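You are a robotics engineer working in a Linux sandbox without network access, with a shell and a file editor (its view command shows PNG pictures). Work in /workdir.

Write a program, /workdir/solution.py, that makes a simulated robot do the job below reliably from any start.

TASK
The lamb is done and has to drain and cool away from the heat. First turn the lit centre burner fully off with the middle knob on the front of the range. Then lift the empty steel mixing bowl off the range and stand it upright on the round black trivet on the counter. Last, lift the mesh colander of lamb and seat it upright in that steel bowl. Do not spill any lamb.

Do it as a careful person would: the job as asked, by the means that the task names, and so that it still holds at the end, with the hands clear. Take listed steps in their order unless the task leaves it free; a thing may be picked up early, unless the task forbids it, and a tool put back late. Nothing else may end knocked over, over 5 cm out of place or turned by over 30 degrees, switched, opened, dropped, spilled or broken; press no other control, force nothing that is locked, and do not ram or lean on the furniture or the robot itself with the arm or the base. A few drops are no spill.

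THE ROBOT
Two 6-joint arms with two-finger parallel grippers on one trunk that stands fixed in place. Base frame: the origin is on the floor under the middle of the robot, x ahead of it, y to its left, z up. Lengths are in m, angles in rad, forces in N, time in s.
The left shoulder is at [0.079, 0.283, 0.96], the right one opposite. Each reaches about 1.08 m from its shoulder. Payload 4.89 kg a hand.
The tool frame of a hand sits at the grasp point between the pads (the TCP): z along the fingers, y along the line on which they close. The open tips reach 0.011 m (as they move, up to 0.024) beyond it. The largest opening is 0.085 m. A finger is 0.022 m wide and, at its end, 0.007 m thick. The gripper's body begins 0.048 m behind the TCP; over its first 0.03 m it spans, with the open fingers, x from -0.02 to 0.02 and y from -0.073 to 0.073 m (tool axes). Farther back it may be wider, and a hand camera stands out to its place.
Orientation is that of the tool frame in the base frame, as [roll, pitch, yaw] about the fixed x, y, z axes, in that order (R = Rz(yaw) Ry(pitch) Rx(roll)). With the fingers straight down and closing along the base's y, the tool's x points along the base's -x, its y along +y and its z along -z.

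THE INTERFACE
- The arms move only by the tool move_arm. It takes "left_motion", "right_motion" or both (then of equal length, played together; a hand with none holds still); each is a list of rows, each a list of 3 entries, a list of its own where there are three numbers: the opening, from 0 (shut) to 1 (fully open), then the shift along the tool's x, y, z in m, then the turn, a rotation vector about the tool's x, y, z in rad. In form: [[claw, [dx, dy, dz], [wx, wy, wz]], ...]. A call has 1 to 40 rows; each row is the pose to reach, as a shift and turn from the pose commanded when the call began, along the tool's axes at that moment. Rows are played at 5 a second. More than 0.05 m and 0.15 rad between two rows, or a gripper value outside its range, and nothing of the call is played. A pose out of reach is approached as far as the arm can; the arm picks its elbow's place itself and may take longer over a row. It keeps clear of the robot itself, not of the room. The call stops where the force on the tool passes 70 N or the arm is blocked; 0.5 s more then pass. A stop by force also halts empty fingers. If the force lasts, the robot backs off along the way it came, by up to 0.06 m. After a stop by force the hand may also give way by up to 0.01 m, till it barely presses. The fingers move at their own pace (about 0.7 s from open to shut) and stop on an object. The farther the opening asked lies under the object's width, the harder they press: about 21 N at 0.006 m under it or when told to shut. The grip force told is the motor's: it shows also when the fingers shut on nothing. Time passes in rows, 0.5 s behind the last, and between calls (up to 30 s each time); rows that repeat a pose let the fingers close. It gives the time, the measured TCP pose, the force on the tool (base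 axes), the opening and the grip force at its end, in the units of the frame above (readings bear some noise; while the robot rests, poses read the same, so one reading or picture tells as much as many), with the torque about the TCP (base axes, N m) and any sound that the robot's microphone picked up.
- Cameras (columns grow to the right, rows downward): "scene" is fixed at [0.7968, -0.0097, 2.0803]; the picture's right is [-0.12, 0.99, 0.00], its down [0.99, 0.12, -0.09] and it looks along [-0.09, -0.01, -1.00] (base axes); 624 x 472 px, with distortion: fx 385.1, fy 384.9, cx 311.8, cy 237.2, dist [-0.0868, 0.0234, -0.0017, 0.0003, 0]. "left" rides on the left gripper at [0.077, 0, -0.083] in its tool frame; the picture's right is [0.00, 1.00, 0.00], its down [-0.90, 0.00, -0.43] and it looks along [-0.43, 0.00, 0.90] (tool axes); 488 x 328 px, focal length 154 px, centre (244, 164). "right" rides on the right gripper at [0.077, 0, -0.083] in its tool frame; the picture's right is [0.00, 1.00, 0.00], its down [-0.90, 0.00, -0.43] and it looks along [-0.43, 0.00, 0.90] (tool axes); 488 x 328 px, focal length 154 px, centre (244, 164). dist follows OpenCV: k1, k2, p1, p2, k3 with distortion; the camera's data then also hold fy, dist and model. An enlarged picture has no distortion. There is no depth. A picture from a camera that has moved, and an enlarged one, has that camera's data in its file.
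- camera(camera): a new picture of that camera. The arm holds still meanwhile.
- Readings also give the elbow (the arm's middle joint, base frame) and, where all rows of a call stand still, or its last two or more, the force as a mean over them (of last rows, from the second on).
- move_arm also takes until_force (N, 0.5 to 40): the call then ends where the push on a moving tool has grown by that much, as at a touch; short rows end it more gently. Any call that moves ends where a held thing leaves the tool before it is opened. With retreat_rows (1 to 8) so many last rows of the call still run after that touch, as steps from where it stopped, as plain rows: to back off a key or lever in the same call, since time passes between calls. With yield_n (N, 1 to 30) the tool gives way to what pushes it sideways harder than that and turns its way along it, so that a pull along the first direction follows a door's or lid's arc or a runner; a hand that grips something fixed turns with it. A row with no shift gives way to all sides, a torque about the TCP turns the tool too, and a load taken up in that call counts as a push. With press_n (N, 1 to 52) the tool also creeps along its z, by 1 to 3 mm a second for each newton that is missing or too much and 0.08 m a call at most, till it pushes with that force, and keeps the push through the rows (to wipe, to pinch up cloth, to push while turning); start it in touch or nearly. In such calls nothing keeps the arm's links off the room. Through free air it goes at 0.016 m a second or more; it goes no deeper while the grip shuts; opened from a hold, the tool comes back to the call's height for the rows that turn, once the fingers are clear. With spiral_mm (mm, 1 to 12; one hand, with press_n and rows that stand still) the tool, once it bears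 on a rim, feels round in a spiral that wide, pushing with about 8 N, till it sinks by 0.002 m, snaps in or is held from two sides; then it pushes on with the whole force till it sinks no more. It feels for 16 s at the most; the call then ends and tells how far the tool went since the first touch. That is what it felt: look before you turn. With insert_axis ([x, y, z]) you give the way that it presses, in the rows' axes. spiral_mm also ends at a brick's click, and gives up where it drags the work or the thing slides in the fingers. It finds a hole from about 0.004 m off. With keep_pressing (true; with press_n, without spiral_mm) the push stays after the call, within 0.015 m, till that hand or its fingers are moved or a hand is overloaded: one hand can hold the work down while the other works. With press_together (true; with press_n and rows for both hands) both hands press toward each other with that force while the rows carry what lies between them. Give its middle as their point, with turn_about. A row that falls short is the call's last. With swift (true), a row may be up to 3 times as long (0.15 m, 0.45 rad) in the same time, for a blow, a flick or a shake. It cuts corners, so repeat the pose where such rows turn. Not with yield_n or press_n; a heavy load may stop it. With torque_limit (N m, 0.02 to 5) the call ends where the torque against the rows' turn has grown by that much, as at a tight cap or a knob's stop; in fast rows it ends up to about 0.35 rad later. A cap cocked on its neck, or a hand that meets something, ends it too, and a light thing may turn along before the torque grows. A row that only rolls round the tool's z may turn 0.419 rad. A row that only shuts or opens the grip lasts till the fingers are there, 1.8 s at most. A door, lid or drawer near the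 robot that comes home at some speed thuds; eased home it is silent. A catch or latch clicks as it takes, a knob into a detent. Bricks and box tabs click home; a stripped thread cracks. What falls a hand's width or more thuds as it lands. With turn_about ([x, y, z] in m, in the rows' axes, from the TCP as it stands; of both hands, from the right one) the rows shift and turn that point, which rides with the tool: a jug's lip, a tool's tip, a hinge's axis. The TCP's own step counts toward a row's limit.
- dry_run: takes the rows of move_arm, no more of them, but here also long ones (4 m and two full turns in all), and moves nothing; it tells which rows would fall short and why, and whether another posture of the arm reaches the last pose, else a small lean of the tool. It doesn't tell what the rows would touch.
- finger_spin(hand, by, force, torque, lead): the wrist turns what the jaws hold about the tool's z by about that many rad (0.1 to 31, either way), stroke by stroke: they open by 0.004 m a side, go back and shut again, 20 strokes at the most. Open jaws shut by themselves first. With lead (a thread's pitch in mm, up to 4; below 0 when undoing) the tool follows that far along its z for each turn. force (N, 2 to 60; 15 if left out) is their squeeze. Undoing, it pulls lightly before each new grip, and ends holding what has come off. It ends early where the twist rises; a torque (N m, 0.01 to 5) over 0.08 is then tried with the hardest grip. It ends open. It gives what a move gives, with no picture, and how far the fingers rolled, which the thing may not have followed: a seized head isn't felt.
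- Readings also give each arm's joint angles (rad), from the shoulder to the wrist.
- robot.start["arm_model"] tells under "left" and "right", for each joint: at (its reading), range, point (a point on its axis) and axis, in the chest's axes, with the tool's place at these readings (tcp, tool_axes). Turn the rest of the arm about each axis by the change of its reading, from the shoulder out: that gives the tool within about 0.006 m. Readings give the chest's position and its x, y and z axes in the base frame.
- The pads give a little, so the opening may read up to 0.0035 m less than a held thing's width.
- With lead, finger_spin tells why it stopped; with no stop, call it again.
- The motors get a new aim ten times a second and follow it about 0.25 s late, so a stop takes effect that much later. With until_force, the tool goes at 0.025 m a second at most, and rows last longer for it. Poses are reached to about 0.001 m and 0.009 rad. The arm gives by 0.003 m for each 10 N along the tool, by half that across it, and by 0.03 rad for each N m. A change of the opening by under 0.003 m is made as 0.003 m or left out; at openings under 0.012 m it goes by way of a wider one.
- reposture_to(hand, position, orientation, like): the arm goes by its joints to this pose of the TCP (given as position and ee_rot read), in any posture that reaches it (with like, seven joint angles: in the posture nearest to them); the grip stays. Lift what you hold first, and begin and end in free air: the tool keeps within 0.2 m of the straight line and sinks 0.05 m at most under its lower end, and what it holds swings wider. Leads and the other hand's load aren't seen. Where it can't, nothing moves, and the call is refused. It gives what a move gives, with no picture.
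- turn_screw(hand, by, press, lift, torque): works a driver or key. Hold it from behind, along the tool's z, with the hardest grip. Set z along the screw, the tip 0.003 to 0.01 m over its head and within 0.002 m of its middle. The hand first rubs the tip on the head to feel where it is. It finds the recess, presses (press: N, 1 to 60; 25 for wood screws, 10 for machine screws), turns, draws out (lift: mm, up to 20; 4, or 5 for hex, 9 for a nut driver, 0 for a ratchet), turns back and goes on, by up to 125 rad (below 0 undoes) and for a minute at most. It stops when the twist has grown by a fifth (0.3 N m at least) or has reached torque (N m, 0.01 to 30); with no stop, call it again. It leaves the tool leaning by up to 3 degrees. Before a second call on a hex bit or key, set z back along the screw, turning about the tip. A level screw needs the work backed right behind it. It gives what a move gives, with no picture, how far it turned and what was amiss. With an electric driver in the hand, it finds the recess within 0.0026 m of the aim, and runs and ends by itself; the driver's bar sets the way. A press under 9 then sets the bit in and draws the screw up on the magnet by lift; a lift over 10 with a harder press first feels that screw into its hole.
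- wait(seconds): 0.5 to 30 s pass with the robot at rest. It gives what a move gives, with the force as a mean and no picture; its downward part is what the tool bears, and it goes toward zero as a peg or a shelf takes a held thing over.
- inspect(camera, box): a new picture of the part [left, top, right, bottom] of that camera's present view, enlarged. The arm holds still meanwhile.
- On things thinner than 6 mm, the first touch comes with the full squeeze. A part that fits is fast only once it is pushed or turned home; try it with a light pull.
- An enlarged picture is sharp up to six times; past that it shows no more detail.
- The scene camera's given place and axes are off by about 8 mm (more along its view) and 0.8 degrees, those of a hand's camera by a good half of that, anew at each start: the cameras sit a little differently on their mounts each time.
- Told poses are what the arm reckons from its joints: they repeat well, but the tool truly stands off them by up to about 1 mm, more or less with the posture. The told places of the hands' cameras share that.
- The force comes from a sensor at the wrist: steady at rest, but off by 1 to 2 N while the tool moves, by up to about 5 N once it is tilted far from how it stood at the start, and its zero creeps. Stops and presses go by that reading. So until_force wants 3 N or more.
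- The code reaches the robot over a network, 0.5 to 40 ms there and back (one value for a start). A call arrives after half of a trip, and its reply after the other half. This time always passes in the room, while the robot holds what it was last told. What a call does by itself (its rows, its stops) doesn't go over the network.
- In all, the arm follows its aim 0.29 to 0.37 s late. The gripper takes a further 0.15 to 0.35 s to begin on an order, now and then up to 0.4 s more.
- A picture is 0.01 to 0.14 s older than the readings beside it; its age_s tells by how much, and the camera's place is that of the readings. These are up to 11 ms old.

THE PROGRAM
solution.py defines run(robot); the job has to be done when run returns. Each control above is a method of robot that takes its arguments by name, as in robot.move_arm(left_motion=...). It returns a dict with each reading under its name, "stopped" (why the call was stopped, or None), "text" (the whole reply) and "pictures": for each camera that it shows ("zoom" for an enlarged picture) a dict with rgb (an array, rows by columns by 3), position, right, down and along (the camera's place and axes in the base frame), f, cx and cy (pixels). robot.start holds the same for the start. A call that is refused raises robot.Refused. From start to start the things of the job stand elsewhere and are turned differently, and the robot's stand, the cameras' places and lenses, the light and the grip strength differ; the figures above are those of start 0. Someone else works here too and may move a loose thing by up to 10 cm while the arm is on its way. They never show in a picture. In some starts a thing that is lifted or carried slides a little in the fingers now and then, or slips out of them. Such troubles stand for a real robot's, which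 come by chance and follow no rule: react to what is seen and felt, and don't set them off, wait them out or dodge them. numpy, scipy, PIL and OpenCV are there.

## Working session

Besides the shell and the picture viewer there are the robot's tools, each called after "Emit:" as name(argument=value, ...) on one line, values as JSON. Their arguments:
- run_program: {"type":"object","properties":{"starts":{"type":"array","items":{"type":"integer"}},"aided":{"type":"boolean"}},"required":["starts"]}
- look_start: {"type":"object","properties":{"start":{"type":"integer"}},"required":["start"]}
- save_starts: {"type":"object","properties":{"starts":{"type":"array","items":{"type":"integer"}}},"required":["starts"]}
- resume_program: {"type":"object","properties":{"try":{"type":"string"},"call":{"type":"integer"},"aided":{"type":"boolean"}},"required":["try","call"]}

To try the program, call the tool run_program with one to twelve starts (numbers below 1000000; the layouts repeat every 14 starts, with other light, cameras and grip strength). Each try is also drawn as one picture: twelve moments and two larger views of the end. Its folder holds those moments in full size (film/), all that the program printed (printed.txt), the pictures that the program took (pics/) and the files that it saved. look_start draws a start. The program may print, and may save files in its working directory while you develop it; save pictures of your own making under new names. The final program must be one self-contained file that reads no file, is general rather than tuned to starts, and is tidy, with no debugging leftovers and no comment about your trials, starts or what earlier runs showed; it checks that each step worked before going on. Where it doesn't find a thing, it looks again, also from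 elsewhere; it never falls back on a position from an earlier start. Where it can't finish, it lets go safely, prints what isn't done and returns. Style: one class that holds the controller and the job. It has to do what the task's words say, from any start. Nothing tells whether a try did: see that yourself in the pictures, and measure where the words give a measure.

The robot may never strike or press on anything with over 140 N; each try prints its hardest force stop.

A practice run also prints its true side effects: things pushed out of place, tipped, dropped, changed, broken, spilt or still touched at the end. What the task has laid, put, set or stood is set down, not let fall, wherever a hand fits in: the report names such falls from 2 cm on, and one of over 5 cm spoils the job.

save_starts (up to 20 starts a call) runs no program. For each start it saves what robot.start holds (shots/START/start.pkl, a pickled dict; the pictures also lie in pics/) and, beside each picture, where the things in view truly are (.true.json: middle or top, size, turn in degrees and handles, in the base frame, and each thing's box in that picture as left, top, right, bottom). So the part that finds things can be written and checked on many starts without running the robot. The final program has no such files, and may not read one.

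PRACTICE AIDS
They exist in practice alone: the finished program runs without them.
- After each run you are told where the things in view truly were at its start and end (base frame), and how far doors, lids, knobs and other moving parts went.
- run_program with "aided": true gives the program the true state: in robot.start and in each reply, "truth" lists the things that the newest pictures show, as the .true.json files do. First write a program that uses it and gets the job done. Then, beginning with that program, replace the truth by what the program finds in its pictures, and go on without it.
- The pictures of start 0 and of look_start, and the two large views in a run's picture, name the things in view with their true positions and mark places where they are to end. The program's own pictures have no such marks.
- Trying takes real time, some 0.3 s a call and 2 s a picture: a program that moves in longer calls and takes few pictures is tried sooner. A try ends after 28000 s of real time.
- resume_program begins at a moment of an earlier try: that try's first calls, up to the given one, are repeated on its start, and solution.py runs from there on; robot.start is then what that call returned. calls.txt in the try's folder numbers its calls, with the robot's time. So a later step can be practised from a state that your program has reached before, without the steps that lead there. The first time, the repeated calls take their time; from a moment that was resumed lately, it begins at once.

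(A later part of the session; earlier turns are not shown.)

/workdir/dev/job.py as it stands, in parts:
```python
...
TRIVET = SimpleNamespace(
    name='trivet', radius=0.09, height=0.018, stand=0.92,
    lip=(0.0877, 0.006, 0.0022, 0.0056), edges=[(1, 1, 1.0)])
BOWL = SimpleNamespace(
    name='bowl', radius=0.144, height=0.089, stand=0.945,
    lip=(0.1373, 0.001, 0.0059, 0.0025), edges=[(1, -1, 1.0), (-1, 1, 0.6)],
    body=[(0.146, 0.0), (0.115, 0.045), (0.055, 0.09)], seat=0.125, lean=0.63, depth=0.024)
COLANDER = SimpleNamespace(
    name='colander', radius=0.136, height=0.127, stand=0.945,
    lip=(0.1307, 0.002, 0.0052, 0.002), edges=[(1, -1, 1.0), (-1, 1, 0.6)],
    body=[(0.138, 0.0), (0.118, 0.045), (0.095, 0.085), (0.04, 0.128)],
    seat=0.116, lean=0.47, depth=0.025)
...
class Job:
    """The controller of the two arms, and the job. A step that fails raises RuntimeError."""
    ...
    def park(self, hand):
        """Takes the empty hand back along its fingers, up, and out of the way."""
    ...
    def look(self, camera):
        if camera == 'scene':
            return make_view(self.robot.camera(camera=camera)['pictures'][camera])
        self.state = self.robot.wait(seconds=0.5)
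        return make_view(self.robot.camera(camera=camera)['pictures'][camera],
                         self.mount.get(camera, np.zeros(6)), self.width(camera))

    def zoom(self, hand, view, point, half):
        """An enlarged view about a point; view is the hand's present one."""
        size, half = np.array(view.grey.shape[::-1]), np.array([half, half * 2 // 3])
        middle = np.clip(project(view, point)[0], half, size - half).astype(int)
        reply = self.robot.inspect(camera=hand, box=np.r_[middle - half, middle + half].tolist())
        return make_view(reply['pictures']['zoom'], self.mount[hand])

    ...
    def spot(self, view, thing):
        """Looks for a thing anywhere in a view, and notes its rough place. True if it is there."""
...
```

```bash
cd /workdir; cat -n dev/job.py | sed -n 420,1000p
```

```text
   420	
   421	    def base(self, hand):
   422	        return np.array(self.state['chest position']) + [0.06, 0.42 * SIDE[hand], 0]
   423	
   424	    def joints(self, hand, position, axes, flipped=False):
   425	        """The joint angles for a tool pose with the elbow up, or None if it is out of reach."""
   426	        side, z = SIDE[hand], axes[:, 2]
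   427	        wrist = position - 0.242 * z - self.base(hand)
   428	        if np.hypot(*wrist[:2]) < 0.2:
   429	            return None
   430	        pan = azimuth(wrist) + side * np.arcsin(0.134 / np.hypot(*wrist[:2]))
   431	        ahead, normal = heading(pan), heading(pan + np.pi / 2)
   432	        bend = np.arccos(np.clip(-side * (z @ normal), -0.9999, 0.9999)) * (-1 if flipped else 1)
   433	        link = np.cross((z - (z @ normal) * normal) / np.sin(bend), normal)
   434	        far, high = (wrist - 0.1 * link) @ ahead, (wrist - 0.1 * link)[2]
   435	        cosine = (far ** 2 + high ** 2 - 0.425 ** 2 - 0.392 ** 2) / (2 * 0.425 * 0.392)
   436	        if abs(cosine) > 1:
   437	            return None
   438	        elbow = np.arccos(cosine)
   439	        lift = np.arctan2(far, high) - np.arctan2(0.392 * np.sin(elbow), 0.425 + 0.392 * cosine)
   440	        pitch = wrap(np.arctan2(link[2], link @ ahead) + lift + elbow - 1.8) + 1.8
   441	        roll = np.arctan2(side * np.cross(link, axes[:, 0]) @ z, -link @ axes[:, 0])
   442	        return np.array([-side * pan, lift, 0, elbow, pitch, bend, roll])
   443	
   444	    @staticmethod
   445	    def tool_axes(hand, q):
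   446	        side = SIDE[hand]
   447	        ahead, normal = heading(-side * q[0]), heading(-side * q[0] + np.pi / 2)
   448	        link = ahead * np.cos(q[4] - q[1] - q[3]) + UP * np.sin(q[4] - q[1] - q[3])
   449	        z = np.cross(normal, link) * np.sin(q[5]) - side * normal * np.cos(q[5])
   450	        return frame(z, -link * np.cos(q[6]) + side * np.cross(z, link) * np.sin(q[6]))
   451	
   452	    def ease(self, hand, poses):
   453	        """The least room to joint limits and singular postures along tool poses; -1 if none."""
   454	        path = [self.joints(hand, *pose) for pose in poses]
   455	        if any(q is None for q in path) or abs(np.diff(path, axis=0)).max() > 2:
   456	            return -1.0
   457	        q = np.array(path)
   458	        room = np.delete(np.minimum(q - self.limits[:, 0], self.limits[:, 1] - q), 2, axis=1)
   459	        return min(room.min(), q[:, 3].min() - 0.3, 2.7 - q[:, 3].max(),
   460	                   abs(np.sin(q[:, 5])).min() - 0.25)
   461	
   462	    def plan(self, hand, thing, start, goal, high, grips, ends=None):
   463	        """The easiest of the grips (bearing, roll) and end bearings for a carry, with its ease."""
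   464	        if ends is None:
   465	            ends = self.front + np.radians(np.arange(-100, 101, 20))
   466	        best = SimpleNamespace(merit=-np.inf, ease=-1.0)
   467	        for (bearing, roll), end in itertools.product(grips, ends):
   468	            turn = wrap(end - bearing)
   469	            way = [grip_pose(thing, level(np.r_[(start + (goal - start) * t)[:2], high]),
   470	                             bearing + turn * t, roll) for t in (0, 0.5, 1)]
   471	            ease = self.ease(hand, [
   472	                grip_pose(thing, start, bearing, roll, 0.07, 0.09),
   473	                grip_pose(thing, start, bearing, roll), *way, grip_pose(thing, goal, end, roll),
   474	                grip_pose(thing, goal, end, roll, 0.07, 0.09)])
   475	            aside = abs(wrap(bearing - self.front)) + abs(wrap(end - self.front))
   476	            merit = min(ease, 0.5) - 0.05 * aside - 0.03 * abs(turn)
   477	            if merit > best.merit:
   478	                best = SimpleNamespace(merit=merit, ease=ease, bearing=bearing, roll=roll, end=end)
   479	        return best
   480	
   481	    # Motion
   482	
   483	    def tool(self, hand):
   484	        return (np.array(self.state[hand + '_position']),
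   485	                Rotation.from_euler('xyz', self.state[hand + '_ee_rot']).as_matrix())
   486	
   487	    def width(self, hand):
   488	        return self.state[hand + '_grip_width']
   489	
   490	    def flipped(self, hand):
   491	        return self.state[hand + '_joint angles'][5] < 0
   492	
   493	    def follow(self, hand, poses, **limits):
   494	        """Plays tool poses. True if a given limit ended the motion; any other stop raises."""
   495	        for k in range(0, len(poses), 24):
   496	            origin, axes = self.tool(hand)
   497	            rows = [[self.claw[hand], (axes.T @ (p - origin)).tolist(),
   498	                     Rotation.from_matrix(axes.T @ r).as_rotvec().tolist()]
   499	                    for p, r in poses[k:k + 24]]
   500	            self.state = self.robot.move_arm(**{hand + '_motion': rows}, **limits)
   501	            if self.state['stopped']:
   502	                self.check_hold(hand)
   503	                if limits:
   504	                    return True
   505	                raise RuntimeError(f'the {hand} arm was stopped: {self.state["stopped"]}')
   506	        if np.linalg.norm(self.tool(hand)[0] - poses[-1][0]) > 0.015:
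   507	            raise RuntimeError(f'the {hand} arm fell short')
   508	        return False
   509	
   510	    def move(self, hand, position, axes=None, step=0.04, **limits):
   511	        now = self.tool(hand)
   512	        end = position, now[1] if axes is None else axes
   513	        return self.follow(hand, straight(now, end, step), **limits)
   514	
   515	    def glide(self, hand, position, axes):
   516	        """Moves straight and turns the tool the way round that its joints allow."""
   517	        now, q = self.tool(hand), np.array(self.state[hand + '_joint angles'])
   518	        goal = self.joints(hand, position, axes, self.flipped(hand))
   519	        if goal is None:
   520	            raise RuntimeError(f'a pose is out of reach of the {hand} arm')
   521	        poses = [now]
   522	        for t in (0.25, 0.5, 0.75, 1):
   523	            poses += straight(poses[-1], (now[0] + (position - now[0]) * t,
   524	                                          self.tool_axes(hand, q + (goal - q) * t)))
   525	        self.follow(hand, poses[1:])
   526	
   527	    def reposture(self, hand, position, axes, flipped):
   528	        with warnings.catch_warnings():
   529	            warnings.simplefilter('ignore')
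   530	            orientation = Rotation.from_matrix(axes).as_euler('xyz')
   531	        self.state = self.robot.reposture_to(
   532	            hand=hand, position=position.tolist(), orientation=orientation.tolist(),
   533	            like=self.joints(hand, position, axes, flipped).tolist())
   534	
   535	    def set_claw(self, hand, claw):
   536	        self.claw[hand] = claw
   537	        self.follow(hand, [self.tool(hand)] * 3)
   538	
   539	    def facing_pose(self, hand):
   540	        """In free air before the chest, facing the range: here the wrist is turned over."""
   541	        return np.array([0.5, 0.25 * SIDE[hand], 1.2]), frame(-heading(self.front) - 0.5 * UP, UP)
   542	
   543	    def park(self, hand):
   544	        """Takes the empty hand back along its fingers, up, and out of the way."""
   545	        rest = np.array([0.4, 0.47 * SIDE[hand], 1.27]), frame(-UP, heading(np.pi))
   546	        position, axes = self.tool(hand)
   547	        if position[2] < 1.14:
   548	            self.claw[hand] = max(self.claw[hand], 0.26)
   549	            self.set_claw(hand, self.claw[hand])
   550	            self.move(hand, position - 0.08 * axes[:, 2], step=0.02)
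   551	        if self.flipped(hand):
   552	            self.glide(hand, *self.facing_pose(hand))
   553	            self.reposture(hand, *rest, False)
   554	        elif np.linalg.norm(position - rest[0]) > 0.01:
   555	            position = self.tool(hand)[0]
   556	            if position[2] < 1.17:
   557	                self.move(hand, np.r_[position[:2], 1.18])
   558	            self.glide(hand, *rest)
   559	
   560	    # Looking
   561	
   562	    def look(self, camera):
   563	        if camera == 'scene':
   564	            return make_view(self.robot.camera(camera=camera)['pictures'][camera])
   565	        self.state = self.robot.wait(seconds=0.5)
   566	        return make_view(self.robot.camera(camera=camera)['pictures'][camera],
   567	                         self.mount.get(camera, np.zeros(6)), self.width(camera))
   568	
   569	    def zoom(self, hand, view, point, half):
   570	        """An enlarged view about a point; view is the hand's present one."""
   571	        size, half = np.array(view.grey.shape[::-1]), np.array([half, half * 2 // 3])
   572	        middle = np.clip(project(view, point)[0], half, size - half).astype(int)
   573	        reply = self.robot.inspect(camera=hand, box=np.r_[middle - half, middle + half].tolist())
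   574	        return make_view(reply['pictures']['zoom'], self.mount[hand])
   575	
   576	    def lookout(self, hand, direction):
   577	        """A tool pose above everything that looks down and outward from the arm's base."""
   578	        out = heading(direction)
   579	        return self.base(hand) + 0.58 * out + 0.27 * UP, frame(out - UP, -UP)
   580	
   581	    def calibrate(self, hand, thing):
   582	        """Measures how the hand's camera sits, by turning it about while it looks at a thing."""
   583	        if hand in self.mount:
   584	            return
   585	        position, axes = self.lookout(hand, azimuth(self.place[thing.name][:3] - self.base(hand)))
   586	        views = []
   587	        for turn, shift in [((0, 0, 0), (0, 0)), ((0.5, 0, 0), (1, 0)), ((0, 0.25, 1.2), (0, 1)),
   588	                            ((0, 0.35, 0), (0, -1)), ((-0.5, 0, 0), (-1, 0)),
   589	                            ((0, -0.25, -1.2), (0, -1)), ((0, -0.35, 0), (0, 1))]:
   590	            eye = position + axes @ (CAMERA + 0.04 * np.r_[shift, 0])
   591	            self.glide(hand, eye - axes @ turned(turn) @ CAMERA, axes @ turned(turn))
   592	            views.append(self.look(hand))
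   593	        self.mount[hand] = find_mount(views)
   594	        self.glide(hand, position, axes)
   595	
   596	    def overviews(self):
   597	        """Views of the whole workplace, from one place after another."""
   598	        yield self.look('scene')
   599	        free = [hand for hand in SIDE if not self.hold[hand]]
   600	        for hand in free:
   601	            self.park(hand)
   602	        yield self.look('scene')
   603	        for hand in free:
   604	            for direction in (-0.3, 0.3, 0.8):
   605	                self.glide(hand, *self.lookout(hand, SIDE[hand] * direction))
   606	                yield self.look(hand)
   607	            self.park(hand)
   608	
   609	    def spot(self, view, thing):
   610	        """Looks for a thing anywhere in a view, and notes its rough place. True if it is there."""
   611	        believed = self.place.get(thing.name, level([0, 0, thing.stand + thing.height]))
   612	        pose = find_rim(view, thing, [level([0.6, 0, believed[2]])], 1.1, 2 * UPRIGHT_PLAY)
   613	        if pose is None and thing.name in self.place:
   614	            pose = find_near(view, thing, believed)
   615	        if pose is not None:
   616	            self.place[thing.name] = np.r_[pose[:2], believed[2], pose[3:]]
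   617	        return pose is not None
   618	
   619	    def survey(self, thing):
   620	        if not any(self.spot(view, thing) for view in self.overviews()):
   621	            raise RuntimeError(f'the {thing.name} was not found')
   622	
   623	    def need(self, *things):
   624	        for thing in things:
   625	            if thing.name not in self.place:
   626	                self.survey(thing)
   627	
   628	    def sight(self, hand, thing):
   629	        """Measures a thing with the hand's camera. Returns how far it is from where it was."""
   630	        view, believed = self.look(hand), self.place[thing.name]
   631	        pose = find_near(view, thing, believed)
   632	        if pose is None:
   633	            self.park(hand)
   634	            self.survey(thing)
   635	            raise RuntimeError(f'the {thing.name} was not where it had been')
   636	        self.place[thing.name] = pose
   637	        handles = find_handles(view, pose) if thing is COLANDER else None
   638	        if handles is not None:
   639	            self.handles = handles
   640	        return apart(pose, believed)
   641	
   642	    # Handling a vessel
   643	
   644	    def held_pose(self, hand):
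   645	        position, axes = self.tool(hand)
   646	        hold = self.hold[hand]
   647	        top = axes @ hold.top
   648	        return np.r_[position + axes @ hold.middle, top[:2] / np.sinc(np.arccos(top[2]) / np.pi)]
   649	
   650	    def held_bearing(self, hand):
   651	        return azimuth(self.tool(hand)[0] - self.held_pose(hand)[:3])
   652	
   653	    def note_hold(self, hand, pose):
   654	        position, axes = self.tool(hand)
   655	        self.hold[hand].middle = axes.T @ (pose[:3] - position)
   656	        self.hold[hand].top = axes.T @ rim_axes(pose)[:, 2]
   657	
   658	    def check_hold(self, hand):
   659	        if self.hold[hand] and self.width(hand) < 0.003:
   660	            thing = self.hold[hand].thing
   661	            self.place[thing.name] = level([*self.held_pose(hand)[:2], thing.stand + thing.height])
   662	            self.hold[hand] = None
   663	            raise RuntimeError(f'the {thing.name} slipped out of the fingers')
   664	
   665	    def watch(self, hand):
   666	        """Checks that the vessel is still held, notes where it has slid to; returns the view."""
   667	        view = self.look(hand)
   668	        self.check_hold(hand)
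   669	        thing, believed = self.hold[hand].thing, self.held_pose(hand)
   670	        pose, score = fit_held(view, thing, believed, self.tool(hand))
   671	        if score > max(0.4, rim_scores(view, thing, believed[None], 1)[0] + 0.15):
   672	            self.note_hold(hand, pose)
   673	        self.place[thing.name] = self.held_pose(hand)
   674	        return view
   675	
   676	    def clear_of_handles(self, bearing):
   677	        return self.handles is None or abs(np.sin(bearing - self.handles)) > np.sin(HANDLE_BERTH)
   678	
   679	    def pick(self, hand, thing, plan, high):
   680	        """Grips a vessel by its wall, looking again all the way in."""
   681	        if plan.ease <= 0:
   682	            raise RuntimeError(f'no arm can carry the {thing.name} from where it is')
   683	        self.claw[hand] = 0.5
   684	
   685	        def aim(back, up=0.0):
   686	            return grip_pose(thing, self.place[thing.name], plan.bearing, plan.roll, back, up)
   687	
   688	        for up in (0.09, 0.0, 0.0, 0.0):
   689	            self.glide(hand, *aim(0.07, up))
   690	            moved = self.sight(hand, thing)
   691	            if moved > 0.06 or (thing is COLANDER and not self.clear_of_handles(plan.bearing)):
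< truncated lines 273-285 >
...   self.release(hand)
   705	            raise RuntimeError(f'the fingers did not close well on the {thing.name}')
   706	        self.hold[hand] = SimpleNamespace(thing=thing, roll=plan.roll, high=high, empty=empty,
   707	                                          origin=level(origin), bearing=plan.bearing)
   708	        self.note_hold(hand, pose)
   709	
   710	    def carry(self, hand, goal, bearing=None, step=0.03, **limits):
   711	        """Brings the held rim's middle smoothly to goal, upright and turned to that bearing."""
   712	        (position, axes), now = self.tool(hand), self.held_pose(hand)
   713	        spin = 0.0 if bearing is None else wrap(bearing - self.held_bearing(hand))
   714	        righting = np.r_[now[4], -now[3], 0] * (lean_of(now) > 0.04)
   715	        twist = Rotation.from_matrix(turned(spin * UP) @ turned(righting)).as_rotvec()
   716	        shift = goal[:3] - now[:3]
   717	        count = int(1.5 * max(np.linalg.norm(shift) / step, np.linalg.norm(twist) / 0.08)) + 2
   718	        t = np.arange(1, count + 1) / count
   719	        touched = self.follow(hand, [
   720	            (now[:3] + shift * s + turned(twist * s) @ (position - now[:3]), turned(twist * s) @ axes)
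   721	            for s in t * t * (3 - 2 * t)], **limits)
   722	        if self.hold[hand].thing is COLANDER and self.handles is not None:
   723	            self.handles += spin
   724	        return touched
   725	
   726	    def lift(self, hand):
   727	        """Raises the gripped vessel a little, checks the grip, and goes on to carrying height."""
   728	        hold = self.hold[hand]
   729	        position = self.tool(hand)[0]
   730	        before = self.held_pose(hand)
   731	        self.move(hand, position + 0.015 * UP, step=0.005)
   732	        self.watch(hand)
   733	        weight = hold.empty - self.state[hand + '_force'][2]
   734	        if weight < 1.5 or lean_of(self.held_pose(hand)) > lean_of(before) + 0.12:
   735	            raise RuntimeError(f'the {hold.thing.name} did not come up well in the grip')
   736	        clear = self.held_pose(hand)[:3] + 0.02 * heading(self.front)
   737	        self.carry(hand, np.r_[clear[:2], hold.high], step=0.015)
   738	        self.watch(hand)
   739	
   740	    def travel(self, hand, goal, bearing):
   741	        """Carries the vessel above goal in short legs, checking it after each; returns the view."""
   742	        start, first = self.held_pose(hand), self.held_bearing(hand)
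   743	        legs = int(apart(start, goal) / 0.22) + 1
   744	        for t in np.arange(1, legs + 1) / legs:
   745	            middle = np.r_[start[:2] + (goal[:2] - start[:2]) * t, self.hold[hand].high]
   746	            self.carry(hand, middle, first + wrap(bearing - first) * t)
   747	            view = self.watch(hand)
   748	        return view
   749	
   750	    def lower(self, hand, goal):
   751	        """Lowers the vessel at goal until it stands. Returns how far above goal that was."""
   752	        self.carry(hand, np.r_[goal[:2], self.held_pose(hand)[2]])
   753	        if not self.carry(hand, goal[:3] + 0.015 * UP, until_force=3.5):
   754	            self.watch(hand)
   755	            self.carry(hand, goal[:3] + 0.012 * UP)
   756	            self.move(hand, self.tool(hand)[0] - 0.045 * UP, step=0.002, until_force=3.5)
   757	        self.place[self.hold[hand].thing.name] = self.held_pose(hand)
   758	        return self.held_pose(hand)[2] - goal[2]
   759	
   760	    def release(self, hand):
   761	        """Opens just enough to clear the rim, and backs out along the fingers and up."""
   762	        self.hold[hand] = None
   763	        position, axes = self.tool(hand)
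   764	        self.set_claw(hand, 0.19)
   765	        self.claw[hand] = 0.26
   766	        position = position + 0.002 * np.sign(axes[2, 1]) * axes[:, 1]
   767	        self.follow(hand, [(position, axes)] * 3)
   768	        self.move(hand, position - 0.075 * axes[:, 2], step=0.015)
   769	        self.move(hand, self.tool(hand)[0] + 0.09 * UP)
   770	
   771	    def seat(self, thing, base):
   772	        """The pose of the thing's rim when it stands on the trivet or in the bowl."""
   773	        floor = 0.0 if base is TRIVET else BOWL_FLOOR - base.height
   774	        return level(self.place[base.name][:3] + (floor + thing.height) * UP)
   775	
   776	    def deliver(self, hand, base):
   777	        """Sets the held vessel down on its base, which is looked for again from just above."""
   778	        hold = self.hold[hand]
   779	        thing = hold.thing
   780	        for _ in range(TRIES):
   781	            believed, goal = self.place[base.name], self.seat(thing, base)
   782	            plan = self.plan(hand, thing, hold.origin, goal, hold.high, [(hold.bearing, hold.roll)])
   783	            if plan.ease <= 0:
   784	                raise RuntimeError(f'the {base.name} is out of reach')
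   785	            view = self.travel(hand, goal, plan.end)
   786	            mask_out(view, thing, self.held_pose(hand))
   787	            found = find_rim(view, base, [believed], 0.13, SIDEWAYS_PLAY)
   788	            if found is None:
   789	                self.travel(hand, hold.origin, hold.bearing)
   790	                self.survey(base)
   791	                continue
   792	            self.place[base.name] = found
   793	            if apart(found, believed) < 0.02 and abs(self.lower(hand, self.seat(thing, base))) < 0.01:
   794	                break
   795	            self.carry(hand, np.r_[self.held_pose(hand)[:2], hold.high], step=0.015)
   796	        else:
   797	            raise RuntimeError(f'the {thing.name} could not be set down on the {base.name}')
   798	        self.release(hand)
   799	        self.sight(hand, thing)
   800	        pose, goal = self.place[thing.name], self.seat(thing, base)
   801	        if apart(pose, goal) > 0.025 or abs(pose[2] - goal[2]) > 0.011 or lean_of(pose) > 0.12:
   802	            raise RuntimeError(f'the {thing.name} does not stand well on the {base.name}')
   803	
   804	    def put_back(self, hand):
   805	        """Stands the held vessel where it was taken from, and lets go."""
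   806	        hold = self.hold[hand]
   807	        if apart(self.held_pose(hand), hold.origin) > 0.04:
   808	            self.carry(hand, np.r_[self.held_pose(hand)[:2], hold.high], step=0.015)
   809	            self.travel(hand, hold.origin, hold.bearing)
   810	        self.lower(hand, hold.origin)
   811	        self.release(hand)
   812	
   813	    # The job
   814	
   815	    def find_knobs(self, hand, guess):
   816	        """Finds the row of knobs from above and before it, and then from other places."""
   817	        inward, left = heading(guess[3]), heading(guess[3] + np.pi / 2)
   818	        for back, aside in ((0.25, 0), (0.28, 0.1), (0.28, -0.1)):
   819	            self.glide(hand, guess[:3] - back * inward + aside * left + 0.16 * UP,
   820	                       frame(inward - 0.1 * UP, UP))
   821	            view = self.look(hand)
   822	            lines = [line for along in (-0.28, 0, 0.28) for line in red_marks(
   823	                self.zoom(hand, view, guess[:3] + along * left + MARK_RISE * UP, 72))]
   824	            row = find_knob_row(lines, guess)
   825	            if row is not None:
   826	                return fit_knob_row(lines, row), lines
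   827	        raise RuntimeError('the knobs were not found')
   828	
   829	    def face_knob(self, hand, row):
   830	        """Returns a wide and an enlarged view of the middle knob from close by."""
   831	        self.move(hand, row[:3] - 0.15 * heading(row[3]) + 0.02 * UP, frame(heading(row[3]), UP))
   832	        view = self.look(hand)
   833	        return view, self.zoom(hand, view, row[:3], 60)
   834	
   835	    def turn_burner_off(self):
   836	        hand = 'left'
   837	        self.need(BOWL, COLANDER)
   838	        bowl, colander = self.place['bowl'][:3], self.place['colander'][:3]
   839	        middle, across = (bowl + colander) / 2, np.cross(UP, colander - bowl)
   840	        self.front = azimuth(across if across @ middle < 0 else -across)
   841	        self.free_spots.append(bowl)
   842	        self.park('right')
   843	        self.calibrate(hand, COLANDER)
   844	        self.park(hand)
   845	        self.reposture(hand, *self.facing_pose(hand), True)
   846	        guess = middle + 0.15 * heading(self.front)
   847	        row, lines = self.find_knobs(hand, np.r_[guess[:2], BOWL.stand - 0.11, self.front + np.pi])
   848	        close = self.face_knob(hand, row)[1]
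   849	        row = fit_knob_row(lines + 3 * red_marks(close), row)
   850	        self.front = wrap(row[3] + np.pi)
   851	
   852	        inward, angle = heading(row[3]), bar_angle(close, row)
   853	        axes = turned(-angle * inward) @ frame(inward, UP)
   854	        self.claw[hand] = 0.45
   855	        self.move(hand, row[:3] - 0.13 * inward, axes)
   856	        self.move(hand, row[:3] - 0.075 * inward, axes)
   857	        self.move(hand, row[:3] - 0.052 * inward, axes, until_force=5)
   858	        self.set_claw(hand, 0)
   859	        if not 0.009 < self.width(hand) < 0.02:
   860	            raise RuntimeError('the fingers did not close on the knob')
   861	        position, axes = self.tool(hand)
   862	        quick = np.arange(0, max(angle - 0.22, 0.01), 0.12)
   863	        rolls = np.r_[quick, np.arange(quick[-1] + 0.025, angle + 0.3, 0.025)]
   864	        at_stop = self.follow(hand, [(position, axes @ turned([0, 0, roll])) for roll in rolls],
   865	                              torque_limit=0.3)
   866	        self.set_claw(hand, 0.45)
   867	        self.move(hand, row[:3] - 0.1 * inward)
   868	        wide, close = self.face_knob(hand, row)
   869	        if not at_stop or abs(bar_angle(close, row)) > 0.1 or flame_area(wide, row) > 0.04:
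   870	            raise RuntimeError('the burner is not fully off')
   871	
   872	    def stand_bowl(self):
   873	        hand = 'right'
   874	        self.need(TRIVET)
   875	        self.calibrate(hand, BOWL)
   876	        high = BOWL.stand + BOWL.height + 0.05
   877	        grips = list(itertools.product(self.front + np.radians(np.arange(-60, 61, 20)), (1, -1)))
   878	        self.claw[hand] = 0.5
   879	        above = self.place['trivet'][:3] - self.base(hand)
   880	        position, axes = self.lookout(hand, azimuth(above))
   881	        self.glide(hand, position, axes)
   882	        self.sight(hand, TRIVET)
   883	        plan = self.plan(hand, BOWL, self.place['bowl'], self.seat(BOWL, TRIVET), high, grips)
   884	        self.pick(hand, BOWL, plan, high)
   885	        if len(self.free_spots) == 1:
   886	            self.free_spots.insert(0, self.place['bowl'][:3])
   887	        self.lift(hand)
   888	        self.deliver(hand, TRIVET)
   889	
   890	    def hand_over(self, high):
   891	        """The left hand brings the colander low over where the bowl stood; the right takes it."""
   892	        half = np.radians(36)
   893	        start, goal = self.place['colander'], self.seat(COLANDER, BOWL)
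   894	        bearings = self.front - half + np.radians(np.arange(-45, 46, 15))
   895	        grips = [(b, -1) for b in bearings
   896	                 if self.clear_of_handles(b) and self.clear_of_handles(b + 2 * half)]
   897	        options = []
   898	        for shift, spot in itertools.product((0.01, 0.04, 0.07), self.free_spots):
   899	            meeting = level(np.r_[spot[:2], COLANDER.stand + COLANDER.height + 0.012]
   900	                            + shift * heading(self.front))
   901	            give = self.plan('left', COLANDER, start, meeting, high, grips, [self.front - half])
   902	            take = self.plan('right', COLANDER, meeting, goal, high, [(self.front + half, 1)])
   903	            options.append((min(give.ease, take.ease, 0.12), meeting, give, take))
   904	        _, meeting, give, take = max(options, key=lambda option: option[0])
   905	        self.pick('left', COLANDER, give, high - 0.01)
   906	        self.lift('left')
   907	        self.travel('left', meeting, give.end)
   908	        self.carry('left', meeting, until_force=3.5)
   909	        self.watch('left')
   910	        self.pick('right', COLANDER, take, high)
   911	        self.release('left')
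   912	        self.park('left')
   913	        self.watch('right')
   914	
   915	    def seat_colander(self):
   916	        high = self.place['bowl'][2] + 0.028 + COLANDER.height
   917	        bearings = filter(self.clear_of_handles, self.front + np.radians(np.arange(-45, 46, 15)))
   918	        grips = list(itertools.product(bearings, (1, -1)))
   919	        for hand in ('right', 'left'):
   920	            plan = self.plan(hand, COLANDER, self.place['colander'], self.seat(COLANDER, BOWL),
   921	                             high, grips)
   922	            if plan.ease > 0.2:
   923	                self.pick(hand, COLANDER, plan, high)
   924	                break
   925	        else:
   926	            hand = 'right'
   927	            self.hand_over(high)
   928	        self.lift(hand)
   929	        self.deliver(hand, BOWL)
   930	
   931	    def clear_hands(self):
   932	        """Sets down whatever is held and parks both hands, as far as that goes."""
   933	        for action, hand in itertools.product((self.put_back, self.park), ('right', 'left')):
   934	            if bool(self.hold[hand]) == (action == self.put_back):
   935	                try:
   936	                    action(hand)
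   937	                except (RuntimeError, self.robot.Refused) as trouble:
   938	                    print(f'While clearing the {hand} hand: {trouble}')
   939	
   940	    def attempt(self, step):
   941	        for _ in range(TRIES):
   942	            try:
   943	                step()
   944	                return True
   945	            except (RuntimeError, self.robot.Refused) as trouble:
   946	                print(f'Setback: {trouble}')
   947	            finally:
   948	                self.clear_hands()
   949	        return False
   950	
   951	    def run(self):
   952	        steps = [(self.turn_burner_off, 'turning the centre burner off'),
   953	                 (self.stand_bowl, 'standing the bowl on the trivet'),
   954	                 (self.seat_colander, 'seating the colander in the bowl')]
   955	        view = self.look('scene')
   956	        for thing in (BOWL, COLANDER, TRIVET):
   957	            self.spot(view, thing)
   958	        for k, (step, _) in enumerate(steps):
   959	            if not self.attempt(step):
   960	                print('Not done: ' + '; '.join(words for _, words in steps[k:]))
   961	                return
   962	        print('Done: the burner is off, and the colander sits in the bowl on the trivet.')
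   963	
   964	
   965	def run(robot):
   966	    Job(robot).run()
```

```bash
cd /workdir; cat dev/build.sh; cat dev/tail.py; cat dev/sh2.py; ls dev runs; wc -l dev/job.py
```

```text
#!/bin/bash
# usage: dev/build.sh [hookfile]
cd /workdir
python - "$@" <<'PY'
import sys
t=open('dev/tail.py').read()
if len(sys.argv)>1: t=t.replace('#HOOK',open(sys.argv[1]).read())
open('solution.py','w').write(open('dev/job.py').read()+t)
compile(open('solution.py').read(),'solution.py','exec')
PY


# ---------------- development only ----------------
import pickle as _pickle, sys as _sys, traceback as _tb, time as _time
np.set_printoptions(precision=4, suppress=True, linewidth=200)
_DBG = open('dbg.txt', 'w'); _LOG = []; _T = {}; _N = [0]
_NAME = {'bowl': 'steel mixing bowl', 'colander': 'mesh colander', 'trivet': 'trivet'}
def _p(*a): print(*a, file=_DBG, flush=True)
def _chain():
    f = _sys._getframe(2); out = []
    while f:
        if isinstance(f.f_locals.get('self'), Job) and f.f_code.co_name not in ('run', 'attempt', 'w', 'look', 'follow'): out.append(f.f_code.co_name)
        f = f.f_back
    return '>'.join(out[::-1])
class _Robot:
    def __init__(s, r): s._r = r; s.start = r.start; s.Refused = r.Refused; s.last = r.start; s._truth(r.start)
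    def _truth(s, r):
        for t in r.get('truth') or []: _T[t['name']] = t
    def __getattr__(s, name):
        def call(**k):
            r = getattr(s._r, name)(**k); s._truth(r); _N[0] += 1; ch = _chain()
            if name in ('camera', 'inspect'):
                pic = r['pictures']['zoom' if name == 'inspect' else k['camera']]
                _LOG.append(dict(n=_N[0], tag=ch, cam=k['camera'], zoom=name == 'inspect', pic=pic, truth=dict(_T), state={a: b for a, b in s.last.items() if a not in ('pictures', 'truth', 'text')}))
                _p('#%d t=%.1f pic %d %s %s' % (_N[0], s.last['time_s'], len(_LOG) - 1, k['camera'], ch))
            else:
                s.last = r
                for h in SIDE:
                    if h + '_motion' in k and (r['stopped'] or 'sound' in r['text'].lower() or 'heard' in r['text'].lower()):
                        _p('#%d t=%.1f STOP' % (_N[0], r['time_s']), ch, h, r['stopped'], r[h + '_position'], r[h + '_force'], r[h + '_grip_width'], [l for l in r['text'].split('\n') if 'sound' in l.lower() or 'heard' in l.lower()])
            return r
        return call
def _err(thing, pose):
    t = _T.get(_NAME[thing.name])
    if pose is None: return 'None'
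    txt = '%s lean %.1f' % (pose[:3], np.degrees(lean_of(pose)))
    if t: txt += ' ERR %s (tilt %s)' % (((pose[:3] - rim_axes(pose)[:, 2] * thing.height / 2 - t['centre']) * 1000).round(1), t['tilt'])
    return txt
def _wrap(name, show):
    f = globals()[name]
    def w(*a, **k):
        r = f(*a, **k); _p('    ', name, show(r, *a, **k)); return r
    globals()[name] = w
_sc = lambda v, th, p: '' if p is None else ' score %.2f' % rim_scores(v, th, p[None])[0]
_wrap('find_rim', lambda r, v, th, g, *a: '%s n=%d %s' % (th.name, len(g), _err(th, r)) + _sc(v, th, r))
_wrap('find_near', lambda r, v, th, *a: '%s %s' % (th.name, _err(th, r)) + _sc(v, th, r))
_wrap('fit_held', lambda r, v, th, b, t: '%s %s score %.2f; believed%s shift %s' % (th.name, _err(th, r[0]), r[1], _sc(v, th, b), ((r[0] - b) * 1000).round(0)))
_wrap('find_handles', lambda r, *a: r and round(np.degrees(r)))
_wrap('find_mount', lambda r, *a: (r * 1000).round(1))
_wrap('fit_knob_row', lambda r, *a: '%s %s' % (r, _T.get('centre burner knob', {}).get('pivot')))
_wrap('bar_angle', lambda r, *a: round(np.degrees(r)))
_wrap('flame_area', lambda r, *a: round(r, 3))
def _wrapm(name, show):
    f = getattr(Job, name)
    def w(self, *a, **k):
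        r = f(self, *a, **k); _p('    ', name, show(self, r, *a, **k)); return r
    setattr(Job, name, w)
_wrapm('watch', lambda s, r, h: '%s F %s T %s w %.4f g %s -> %s' % (h, s.state[h + '_force'], s.state[h + '_torque'], s.width(h), s.state[h + '_grasp_force'], _err(s.hold[h].thing, s.held_pose(h))))
_wrapm('lower', lambda s, r, h, g: 'miss %.4f F %s' % (r, s.state[h + '_force']))
_wrapm('pick', lambda s, r, h, th, pl, hi: '%s %s ease %.2f bearing %.0f roll %d end %.0f w %.4f empty %.1f' % (h, th.name, pl.ease, np.degrees(wrap(pl.bearing - s.front)), pl.roll, np.degrees(wrap(pl.end - s.front)), s.width(h), s.hold[h].empty))
#HOOK
def run(robot):
    t0 = _time.process_time(); job = Job(_Robot(robot))
    try:
        job.run()
    except Exception:
        print(_tb.format_exc()[-900:])
    finally:
        _p('END t=%.1f cpu %.1f' % (job.state['time_s'], _time.process_time() - t0))
        _pickle.dump(dict(log=_LOG, mount=job.mount), open('log.pkl', 'wb'))
import pickle,sys,numpy as np,cv2
from PIL import Image
L=pickle.load(open(sys.argv[1]+'/log.pkl','rb'))['log']; nc=int(sys.argv[3]) if len(sys.argv)>3 else 4
ims=[]
for k in map(int,sys.argv[2].split(',')):
    e=L[k]; im=cv2.resize(e['pic']['rgb'],(488,328)).copy(); cv2.putText(im,'%d %s'%(k,e['tag'][-45:]),(3,12),0,0.45,(255,255,0)); ims.append(im)
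while len(ims)%nc: ims.append(np.zeros_like(ims[0]))
Image.fromarray(np.vstack([np.hstack(ims[i:i+nc]) for i in range(0,len(ims),nc)])).save('dev/v.png')
dev:
aided.py
build.sh
e1.py
e2.py
e3.py
e4.py
job.py
kin.py
lib.py
m0.png
m12.png
m4.png
m8.png
mont.py
ring.py
scenes.pkl
scenes.py
sh2.py
show.py
slip.py
sum.py
t.py
t1.py
t10.py
t11.py
t12.py
t2.py
t3.py
t4.py
t5.py
t6.py
t7.py
t8.py
t9.py
tail.py
v.png
v2.png
vis.py

runs:
002_start0
003_start0
004_start0
005_start0
006_start0
007_start0
008_start1
008_start10
008_start12
008_start2
008_start3
008_start4
008_start5
008_start7
009_start1000
009_start10009
009_start2001
009_start3002
009_start4003
009_start5004
009_start6005
009_start7006
009_start8007
009_start9008
010_start4003
010_start5004
011_start22
011_start25
011_start26
011_start31
011_start37
012_start0
012_start12
966 dev/job.py
```

```bash
cd /workdir; sed -n 686,708p dev/job.py; cat runs/012_start0/dbg.txt | cut -c1-250 | tail -60
```

```text
            return grip_pose(thing, self.place[thing.name], plan.bearing, plan.roll, back, up)

        for up in (0.09, 0.0, 0.0, 0.0):
            self.glide(hand, *aim(0.07, up))
            moved = self.sight(hand, thing)
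            if moved > 0.06 or (thing is COLANDER and not self.clear_of_handles(plan.bearing)):
                raise RuntimeError(f'the {thing.name} does not stand as it did')
            if not up and moved < 0.008:
                break
        self.move(hand, *aim(0.07))
        self.move(hand, *aim(0.0), until_force=4)
        if np.linalg.norm(self.tool(hand)[0] - aim(0.0)[0]) > 0.008:
            raise RuntimeError(f'the fingers met the {thing.name} too early')
        empty = self.robot.wait(seconds=0.5)[hand + '_force'][2]
        self.set_claw(hand, 0)
        origin = self.place[thing.name]
        pose, score = fit_held(self.look(hand), thing, origin, self.tool(hand))
        if not 0.005 < self.width(hand) < 0.016 or score < 0.4:
            self.release(hand)
            raise RuntimeError(f'the fingers did not close well on the {thing.name}')
        self.hold[hand] = SimpleNamespace(thing=thing, roll=plan.roll, high=high, empty=empty,
                                          origin=level(origin), bearing=plan.bearing)
        self.note_hold(hand, pose)
#127 t=182.4 pic 35 left seat_colander>hand_over>pick
     fit_held colander [0.8757 0.4243 1.076 ] lean 1.1 ERR [-12.4  -6.2   2.5] (tilt 1) score 0.74; believed score 0.69 shift [-1. -2.  2. 17. -8.]
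     pick left colander ease 0.66 bearing -6 roll -1 end -36 w 0.0100 empty -0.5
#130 t=184.8 pic 36 left seat_colander>hand_over>lift>watch
     fit_held colander [0.876  0.4251 1.0933] lean 1.2 ERR [-12.2  -6.4   3.8] (tilt 1) score 0.77; believed score 0.72 shift [1. 1. 1. 8. 5.]
     watch left F [-0.8, -0.5, -4.3] T [0.09, 0.27, 0.01] w 0.0100 g 18.8 -> [0.8754 0.4243 1.0926] lean 0.9 ERR [-12.3  -6.9   3.1] (tilt 1)
#133 t=188.8 pic 37 left seat_colander>hand_over>lift>watch
     fit_held colander [0.8583 0.4262 1.1634] lean 3.1 ERR [-12.7  -4.5   4. ] (tilt 4) score 0.67; believed score 0.13 shift [ 3.  1. -9. 41. 38.]
     watch left F [-0.4, -0.5, -4.6] T [0.08, 0.31, -0.01] w 0.0108 g 19.2 -> [0.8583 0.4262 1.1634] lean 3.1 ERR [-12.7  -4.5   4. ] (tilt 4)
#136 t=192.4 pic 38 left seat_colander>hand_over>travel>watch
     fit_held colander [0.8727 0.277  1.1685] lean 0.6 ERR [-6.7 -2.3  1. ] (tilt 1) score 0.72; believed score 0.64 shift [  6.   1.  -3. -13.   4.]
     watch left F [-0.2, -0.8, -3.9] T [0.2, 0.4, 0.03] w 0.0108 g 19.8 -> [0.8664 0.2764 1.1716] lean 0.2 ERR [-13.8  -2.6   4.1] (tilt 1)
#139 t=196.0 pic 39 left seat_colander>hand_over>travel>watch
     fit_held colander [0.8792 0.1278 1.1715] lean 0.3 ERR [-9.1 -0.1  3. ] (tilt 1) score 0.73; believed score 0.61 shift [ 5. -0. -1.  2.  1.]
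     watch left F [-0.2, -1.2, -4.5] T [0.33, 0.34, 0.03] w 0.0108 g 18.9 -> [0.8744 0.1279 1.1726] lean 0.2 ERR [-13.8  -0.    4.1] (tilt 1)
#142 t=199.6 pic 40 left seat_colander>hand_over>travel>watch
     fit_held colander [ 0.8875 -0.0224  1.1704] lean 0.7 ERR [-7.2 -0.1  1.9] (tilt 1) score 0.57; believed score 0.48 shift [ 6. -1. -2. -5.  7.]
     watch left F [0.4, -1.0, -4.4] T [0.36, 0.39, 0.0] w 0.0108 g 18.9 -> [ 0.8813 -0.0212  1.1724] lean 0.3 ERR [-13.7   1.5   3.9] (tilt 1)
#145 t=204.9 pic 41 left seat_colander>hand_over>watch
     fit_held colander [ 0.888  -0.0235  1.0826] lean 0.6 ERR [-7.7  0.9  2.1] (tilt 1) score 0.65; believed score 0.52 shift [ 6. -1. -2. -6.  5.]
     watch left F [0.5, -1.0, -4.0] T [0.38, 0.43, 0.01] w 0.0108 g 19.2 -> [ 0.8821 -0.0224  1.0843] lean 0.2 ERR [-14.    2.4   3.8] (tilt 1)
#148 t=210.8 pic 42 right seat_colander>hand_over>pick>sight
     find_rim colander n=1 [ 0.8972 -0.022   1.0792] lean 0.2 ERR [ 1.1  2.8 -1.3] (tilt 1) score 0.74
     find_near colander [ 0.8974 -0.022   1.0788] lean 0.0 ERR [ 1.4  3.  -1.7] (tilt 1) score 0.73
     find_handles None
#151 t=213.8 pic 43 right seat_colander>hand_over>pick>sight
     find_rim colander n=1 [ 0.899  -0.021   1.0792] lean 0.0 ERR [ 3.   4.  -1.3] (tilt 1) score 0.79
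     find_near colander [ 0.899  -0.021   1.0792] lean 0.0 ERR [ 3.   4.  -1.3] (tilt 1) score 0.79
     find_handles 62
#155 t=220.4 pic 44 left clear_hands>put_back>travel>watch
     fit_held colander [0.8857 0.1411 1.1563] lean 9.1 ERR [46.7 60.5 76.6] (tilt 33) score 0.21; believed score -0.12 shift [  6.  15. -18. 146. -72.]
     watch left F [-0.4, -1.9, -1.6] T [0.16, -0.15, -0.2] w 0.0056 g 19.3 -> [0.8797 0.1261 1.1742] lean 0.2 ERR [49.9 41.  93.7] (tilt 33)
#158 t=225.0 pic 45 left clear_hands>put_back>travel>watch
     fit_held colander [0.8824 0.2923 1.1507] lean 9.9 ERR [ 72.  107.8  60.1] (tilt 35) score 0.26; believed score -0.06 shift [  5.  15. -20. 144. -89.]
     watch left F [-1.6, -1.1, -1.5] T [0.22, -0.22, -0.12] w 0.0056 g 20.4 -> [0.8778 0.2775 1.1704] lean 0.3 ERR [76.5 87.4 78.9] (tilt 35)
#159 t=226.7 STOP clear_hands>put_back>travel>carry left stopped in row 6 (left hand): the held thing left the tool; the commanded pose is now the measured one [0.7733, 0.3932, 1.1474] [-0.7, -0.7, -0.3] 0.0 []
#167 t=244.5 pic 46 left seat_colander>hand_over>pick>sight
     find_rim colander n=1 [0.8007 0.2392 1.0649] lean 0.0 ERR [-5.3  5.2 -6.6] (tilt 17) score 0.42
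     find_near colander [0.8043 0.236  1.061 ] lean 0.0 ERR [ -1.7   2.  -10.5] (tilt 17) score 0.44
     find_handles None
#171 t=254.9 pic 47 right seat_colander>pick>sight
     find_rim colander n=1 None
     find_rim colander n=52 [0.8358 0.24   1.0534] lean 16.8 ERR [ 11.7   9.  -15.4] (tilt 17) score 0.70
     find_near colander [0.8337 0.2392 1.0564] lean 17.0 ERR [  9.3   7.4 -12.3] (tilt 17) score 0.72
     find_handles None
#174 t=258.8 pic 48 right seat_colander>pick>sight
     find_rim colander n=1 [0.8324 0.2423 1.0599] lean 17.0 ERR [ 8.   9.4 -8.8] (tilt 17) score 0.69
     find_near colander [0.8356 0.244  1.0558] lean 16.7 ERR [ 11.6  12.  -13. ] (tilt 17) score 0.70
     find_handles None
#176 t=262.8 STOP seat_colander>pick>move right stopped in row 2 (right hand): the force on the tool changed by as much as was asked; the commanded pose now lies on the row's line, as far along as the tool got [0.754, 0.1597, 1.0797] [0.2, 0.4, 1.6] 
#183 t=276.6 pic 49 left seat_colander>hand_over>pick>sight
     find_rim colander n=1 [0.8485 0.2267 1.055 ] lean 16.7 ERR [ 16.6 -17.2 -11.8] (tilt 10) score 0.52
     find_near colander [0.8396 0.2431 1.0554] lean 13.6 ERR [ 11.   -6.7 -12.3] (tilt 10) score 0.68
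     find_handles None
#186 t=279.6 pic 50 left seat_colander>hand_over>pick>sight
     find_rim colander n=1 [0.8543 0.2409 1.0539] lean 13.6 ERR [ 25.7  -8.9 -13.9] (tilt 10) score 0.60
     find_near colander [0.8426 0.2449 1.0525] lean 9.7 ERR [ 18.6  -6.  -16.1] (tilt 10) score 0.75
     find_handles 36
#188 t=282.0 STOP seat_colander>hand_over>pick>move left stopped in row 1 (left hand): the force on the tool changed by as much as was asked; the commanded pose now lies on the row's line, as far along as the tool got [0.7201, 0.2988, 1.1155] [-0.3, 
END t=288.9 cpu 17.2
```

```bash
cd /workdir; cat dev/t11.py; echo ------; cat dev/t12.py; echo -----; cat dev/slip.py
```

```text
import pickle,glob,time,sys
exec(open('dev/job.py').read())
np.set_printoptions(precision=1,suppress=True,linewidth=170)
NAME={'bowl':'steel mixing bowl','colander':'mesh colander','trivet':'trivet'}
for f in sorted(glob.glob('runs/01[01]*/log.pkl')):
    L=pickle.load(open(f,'rb')); txt=f[5:-8]
    for tag,th in [('bowl_shut',BOWL),('bowl_lift2',BOWL),('col_shut',COLANDER),('col_lift2',COLANDER),('take_shut',COLANDER),('col_hover',COLANDER)]:
        for e in [e for e in L if e['tag']==tag]:
            h=e['cam']; t=e['truth'][NAME[th.name]]; c=np.array(t['centre'])+UP*th.height/2
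            p=np.array(e['state'][h+'_position']); R=Rotation.from_euler('xyz',e['state'][h+'_ee_rot']).as_matrix()
            o=unit(-R[:,2]*[1,1,0]); nom=p+0.003*UP-o*th.seat-R[:,2]*th.depth
            txt+='\n   %s b=%.0f off(out,side,up) %s tilt %s w %.4f'%(tag,np.degrees(wrap(azimuth(o)-np.pi)),(c-nom)@np.c_[o,np.cross(UP,o),UP]*1e3,t['tilt'],e['state'][h+'_grip_width'])
    print(txt)
------
import pickle,glob,time,sys
src=open('dev/job.py').read().replace("return best if scores.max() > 1.4 * rival else None","return best,scores.max(),rival")
exec(src)
np.set_printoptions(precision=2,suppress=True,linewidth=170)
out={}
for f in sorted(glob.glob('runs/01[12]*/log.pkl')):
    L=pickle.load(open(f,'rb'))
    if isinstance(L,dict): M=L['mount']; L=L['log']
    else:
        try: M=pickle.load(open(f.replace('log','mount'),'rb'))
        except: continue
    for e in L:
        if e['cam']=='scene' or e.get('zoom'): continue
        if not (e['tag'] in ('dance','col_high','col_pre','take_high','take_pre','col_above','give_above') or 'calibrate' in e['tag'] or ('colander' in e['tag'] and 'sight' in e['tag'])): continue
        if ('dance' in e['tag'] or 'calib' in e['tag']) and e['cam']=='right': continue
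        t=e['truth']['mesh colander']
        if t['tilt']>3: continue
        v=make_view(e['pic'],M[e['cam']],e['state'][e['cam']+'_grip_width']); P=level(np.array(t['centre'])+UP*0.0635)
        b,s,r=find_handles(v,P); err=abs((np.degrees(b)-t['yaw']+90)%180-90)
        out.setdefault(e['tag'][-25:],[]).append('%d:%.2f/%.2f'%(err,s,r))
for k,v in out.items(): print(k,' '.join(v))
-----
import pickle,sys,glob,numpy as np
from scipy.spatial.transform import Rotation
np.set_printoptions(precision=1,suppress=True,linewidth=170)
for d in sys.argv[1:]:
    L=pickle.load(open(d+'/log.pkl','rb')); prev=None; out=[]
    for e in L:
        t=e['tag']; h=e['cam']
        if h=='scene' or not any(k in t for k in('shut','lift','hover','low','over','mid','half')): continue
        n='steel mixing bowl' if t.startswith('bowl') else 'mesh colander'
        p=np.array(e['state'][h+'_position']); R=Rotation.from_euler('xyz',e['state'][h+'_ee_rot']).as_matrix()
        rel=R.T@(np.array(e['truth'][n]['centre'])-p)*1000
        if 'shut' in t: out.append('\n    %s %s tilt %s w %.1f f %.0f'%(t,rel,e['truth'][n]['tilt'],e['state'][h+'_grip_width']*1000,e['state'][h+'_grasp_force']))
        elif np.linalg.norm(rel-prev)>2.5: out.append('| %s d%s tilt %s w %.1f'%(t,rel-prev,e['truth'][n]['tilt'],e['state'][h+'_grip_width']*1000))
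        prev=rel
    print(d,' '.join(out))
```

```bash
cd /workdir; cat > dev/h_zoom.py <<'EOF'
def _run(self):
    view = self.look('scene')
    for thing in (BOWL, COLANDER, TRIVET): self.spot(view, thing)
    self.park('left'); self.park('right')
    view = self.look('scene'); self.spot(view, COLANDER)
    self.mount['scene'] = np.zeros(6)
    self.zoom('scene', view, self.place['colander'][:3], 111)
Job.run = _run
EOF
dev/build.sh dev/h_zoom.py
```

```text
(no output)
```

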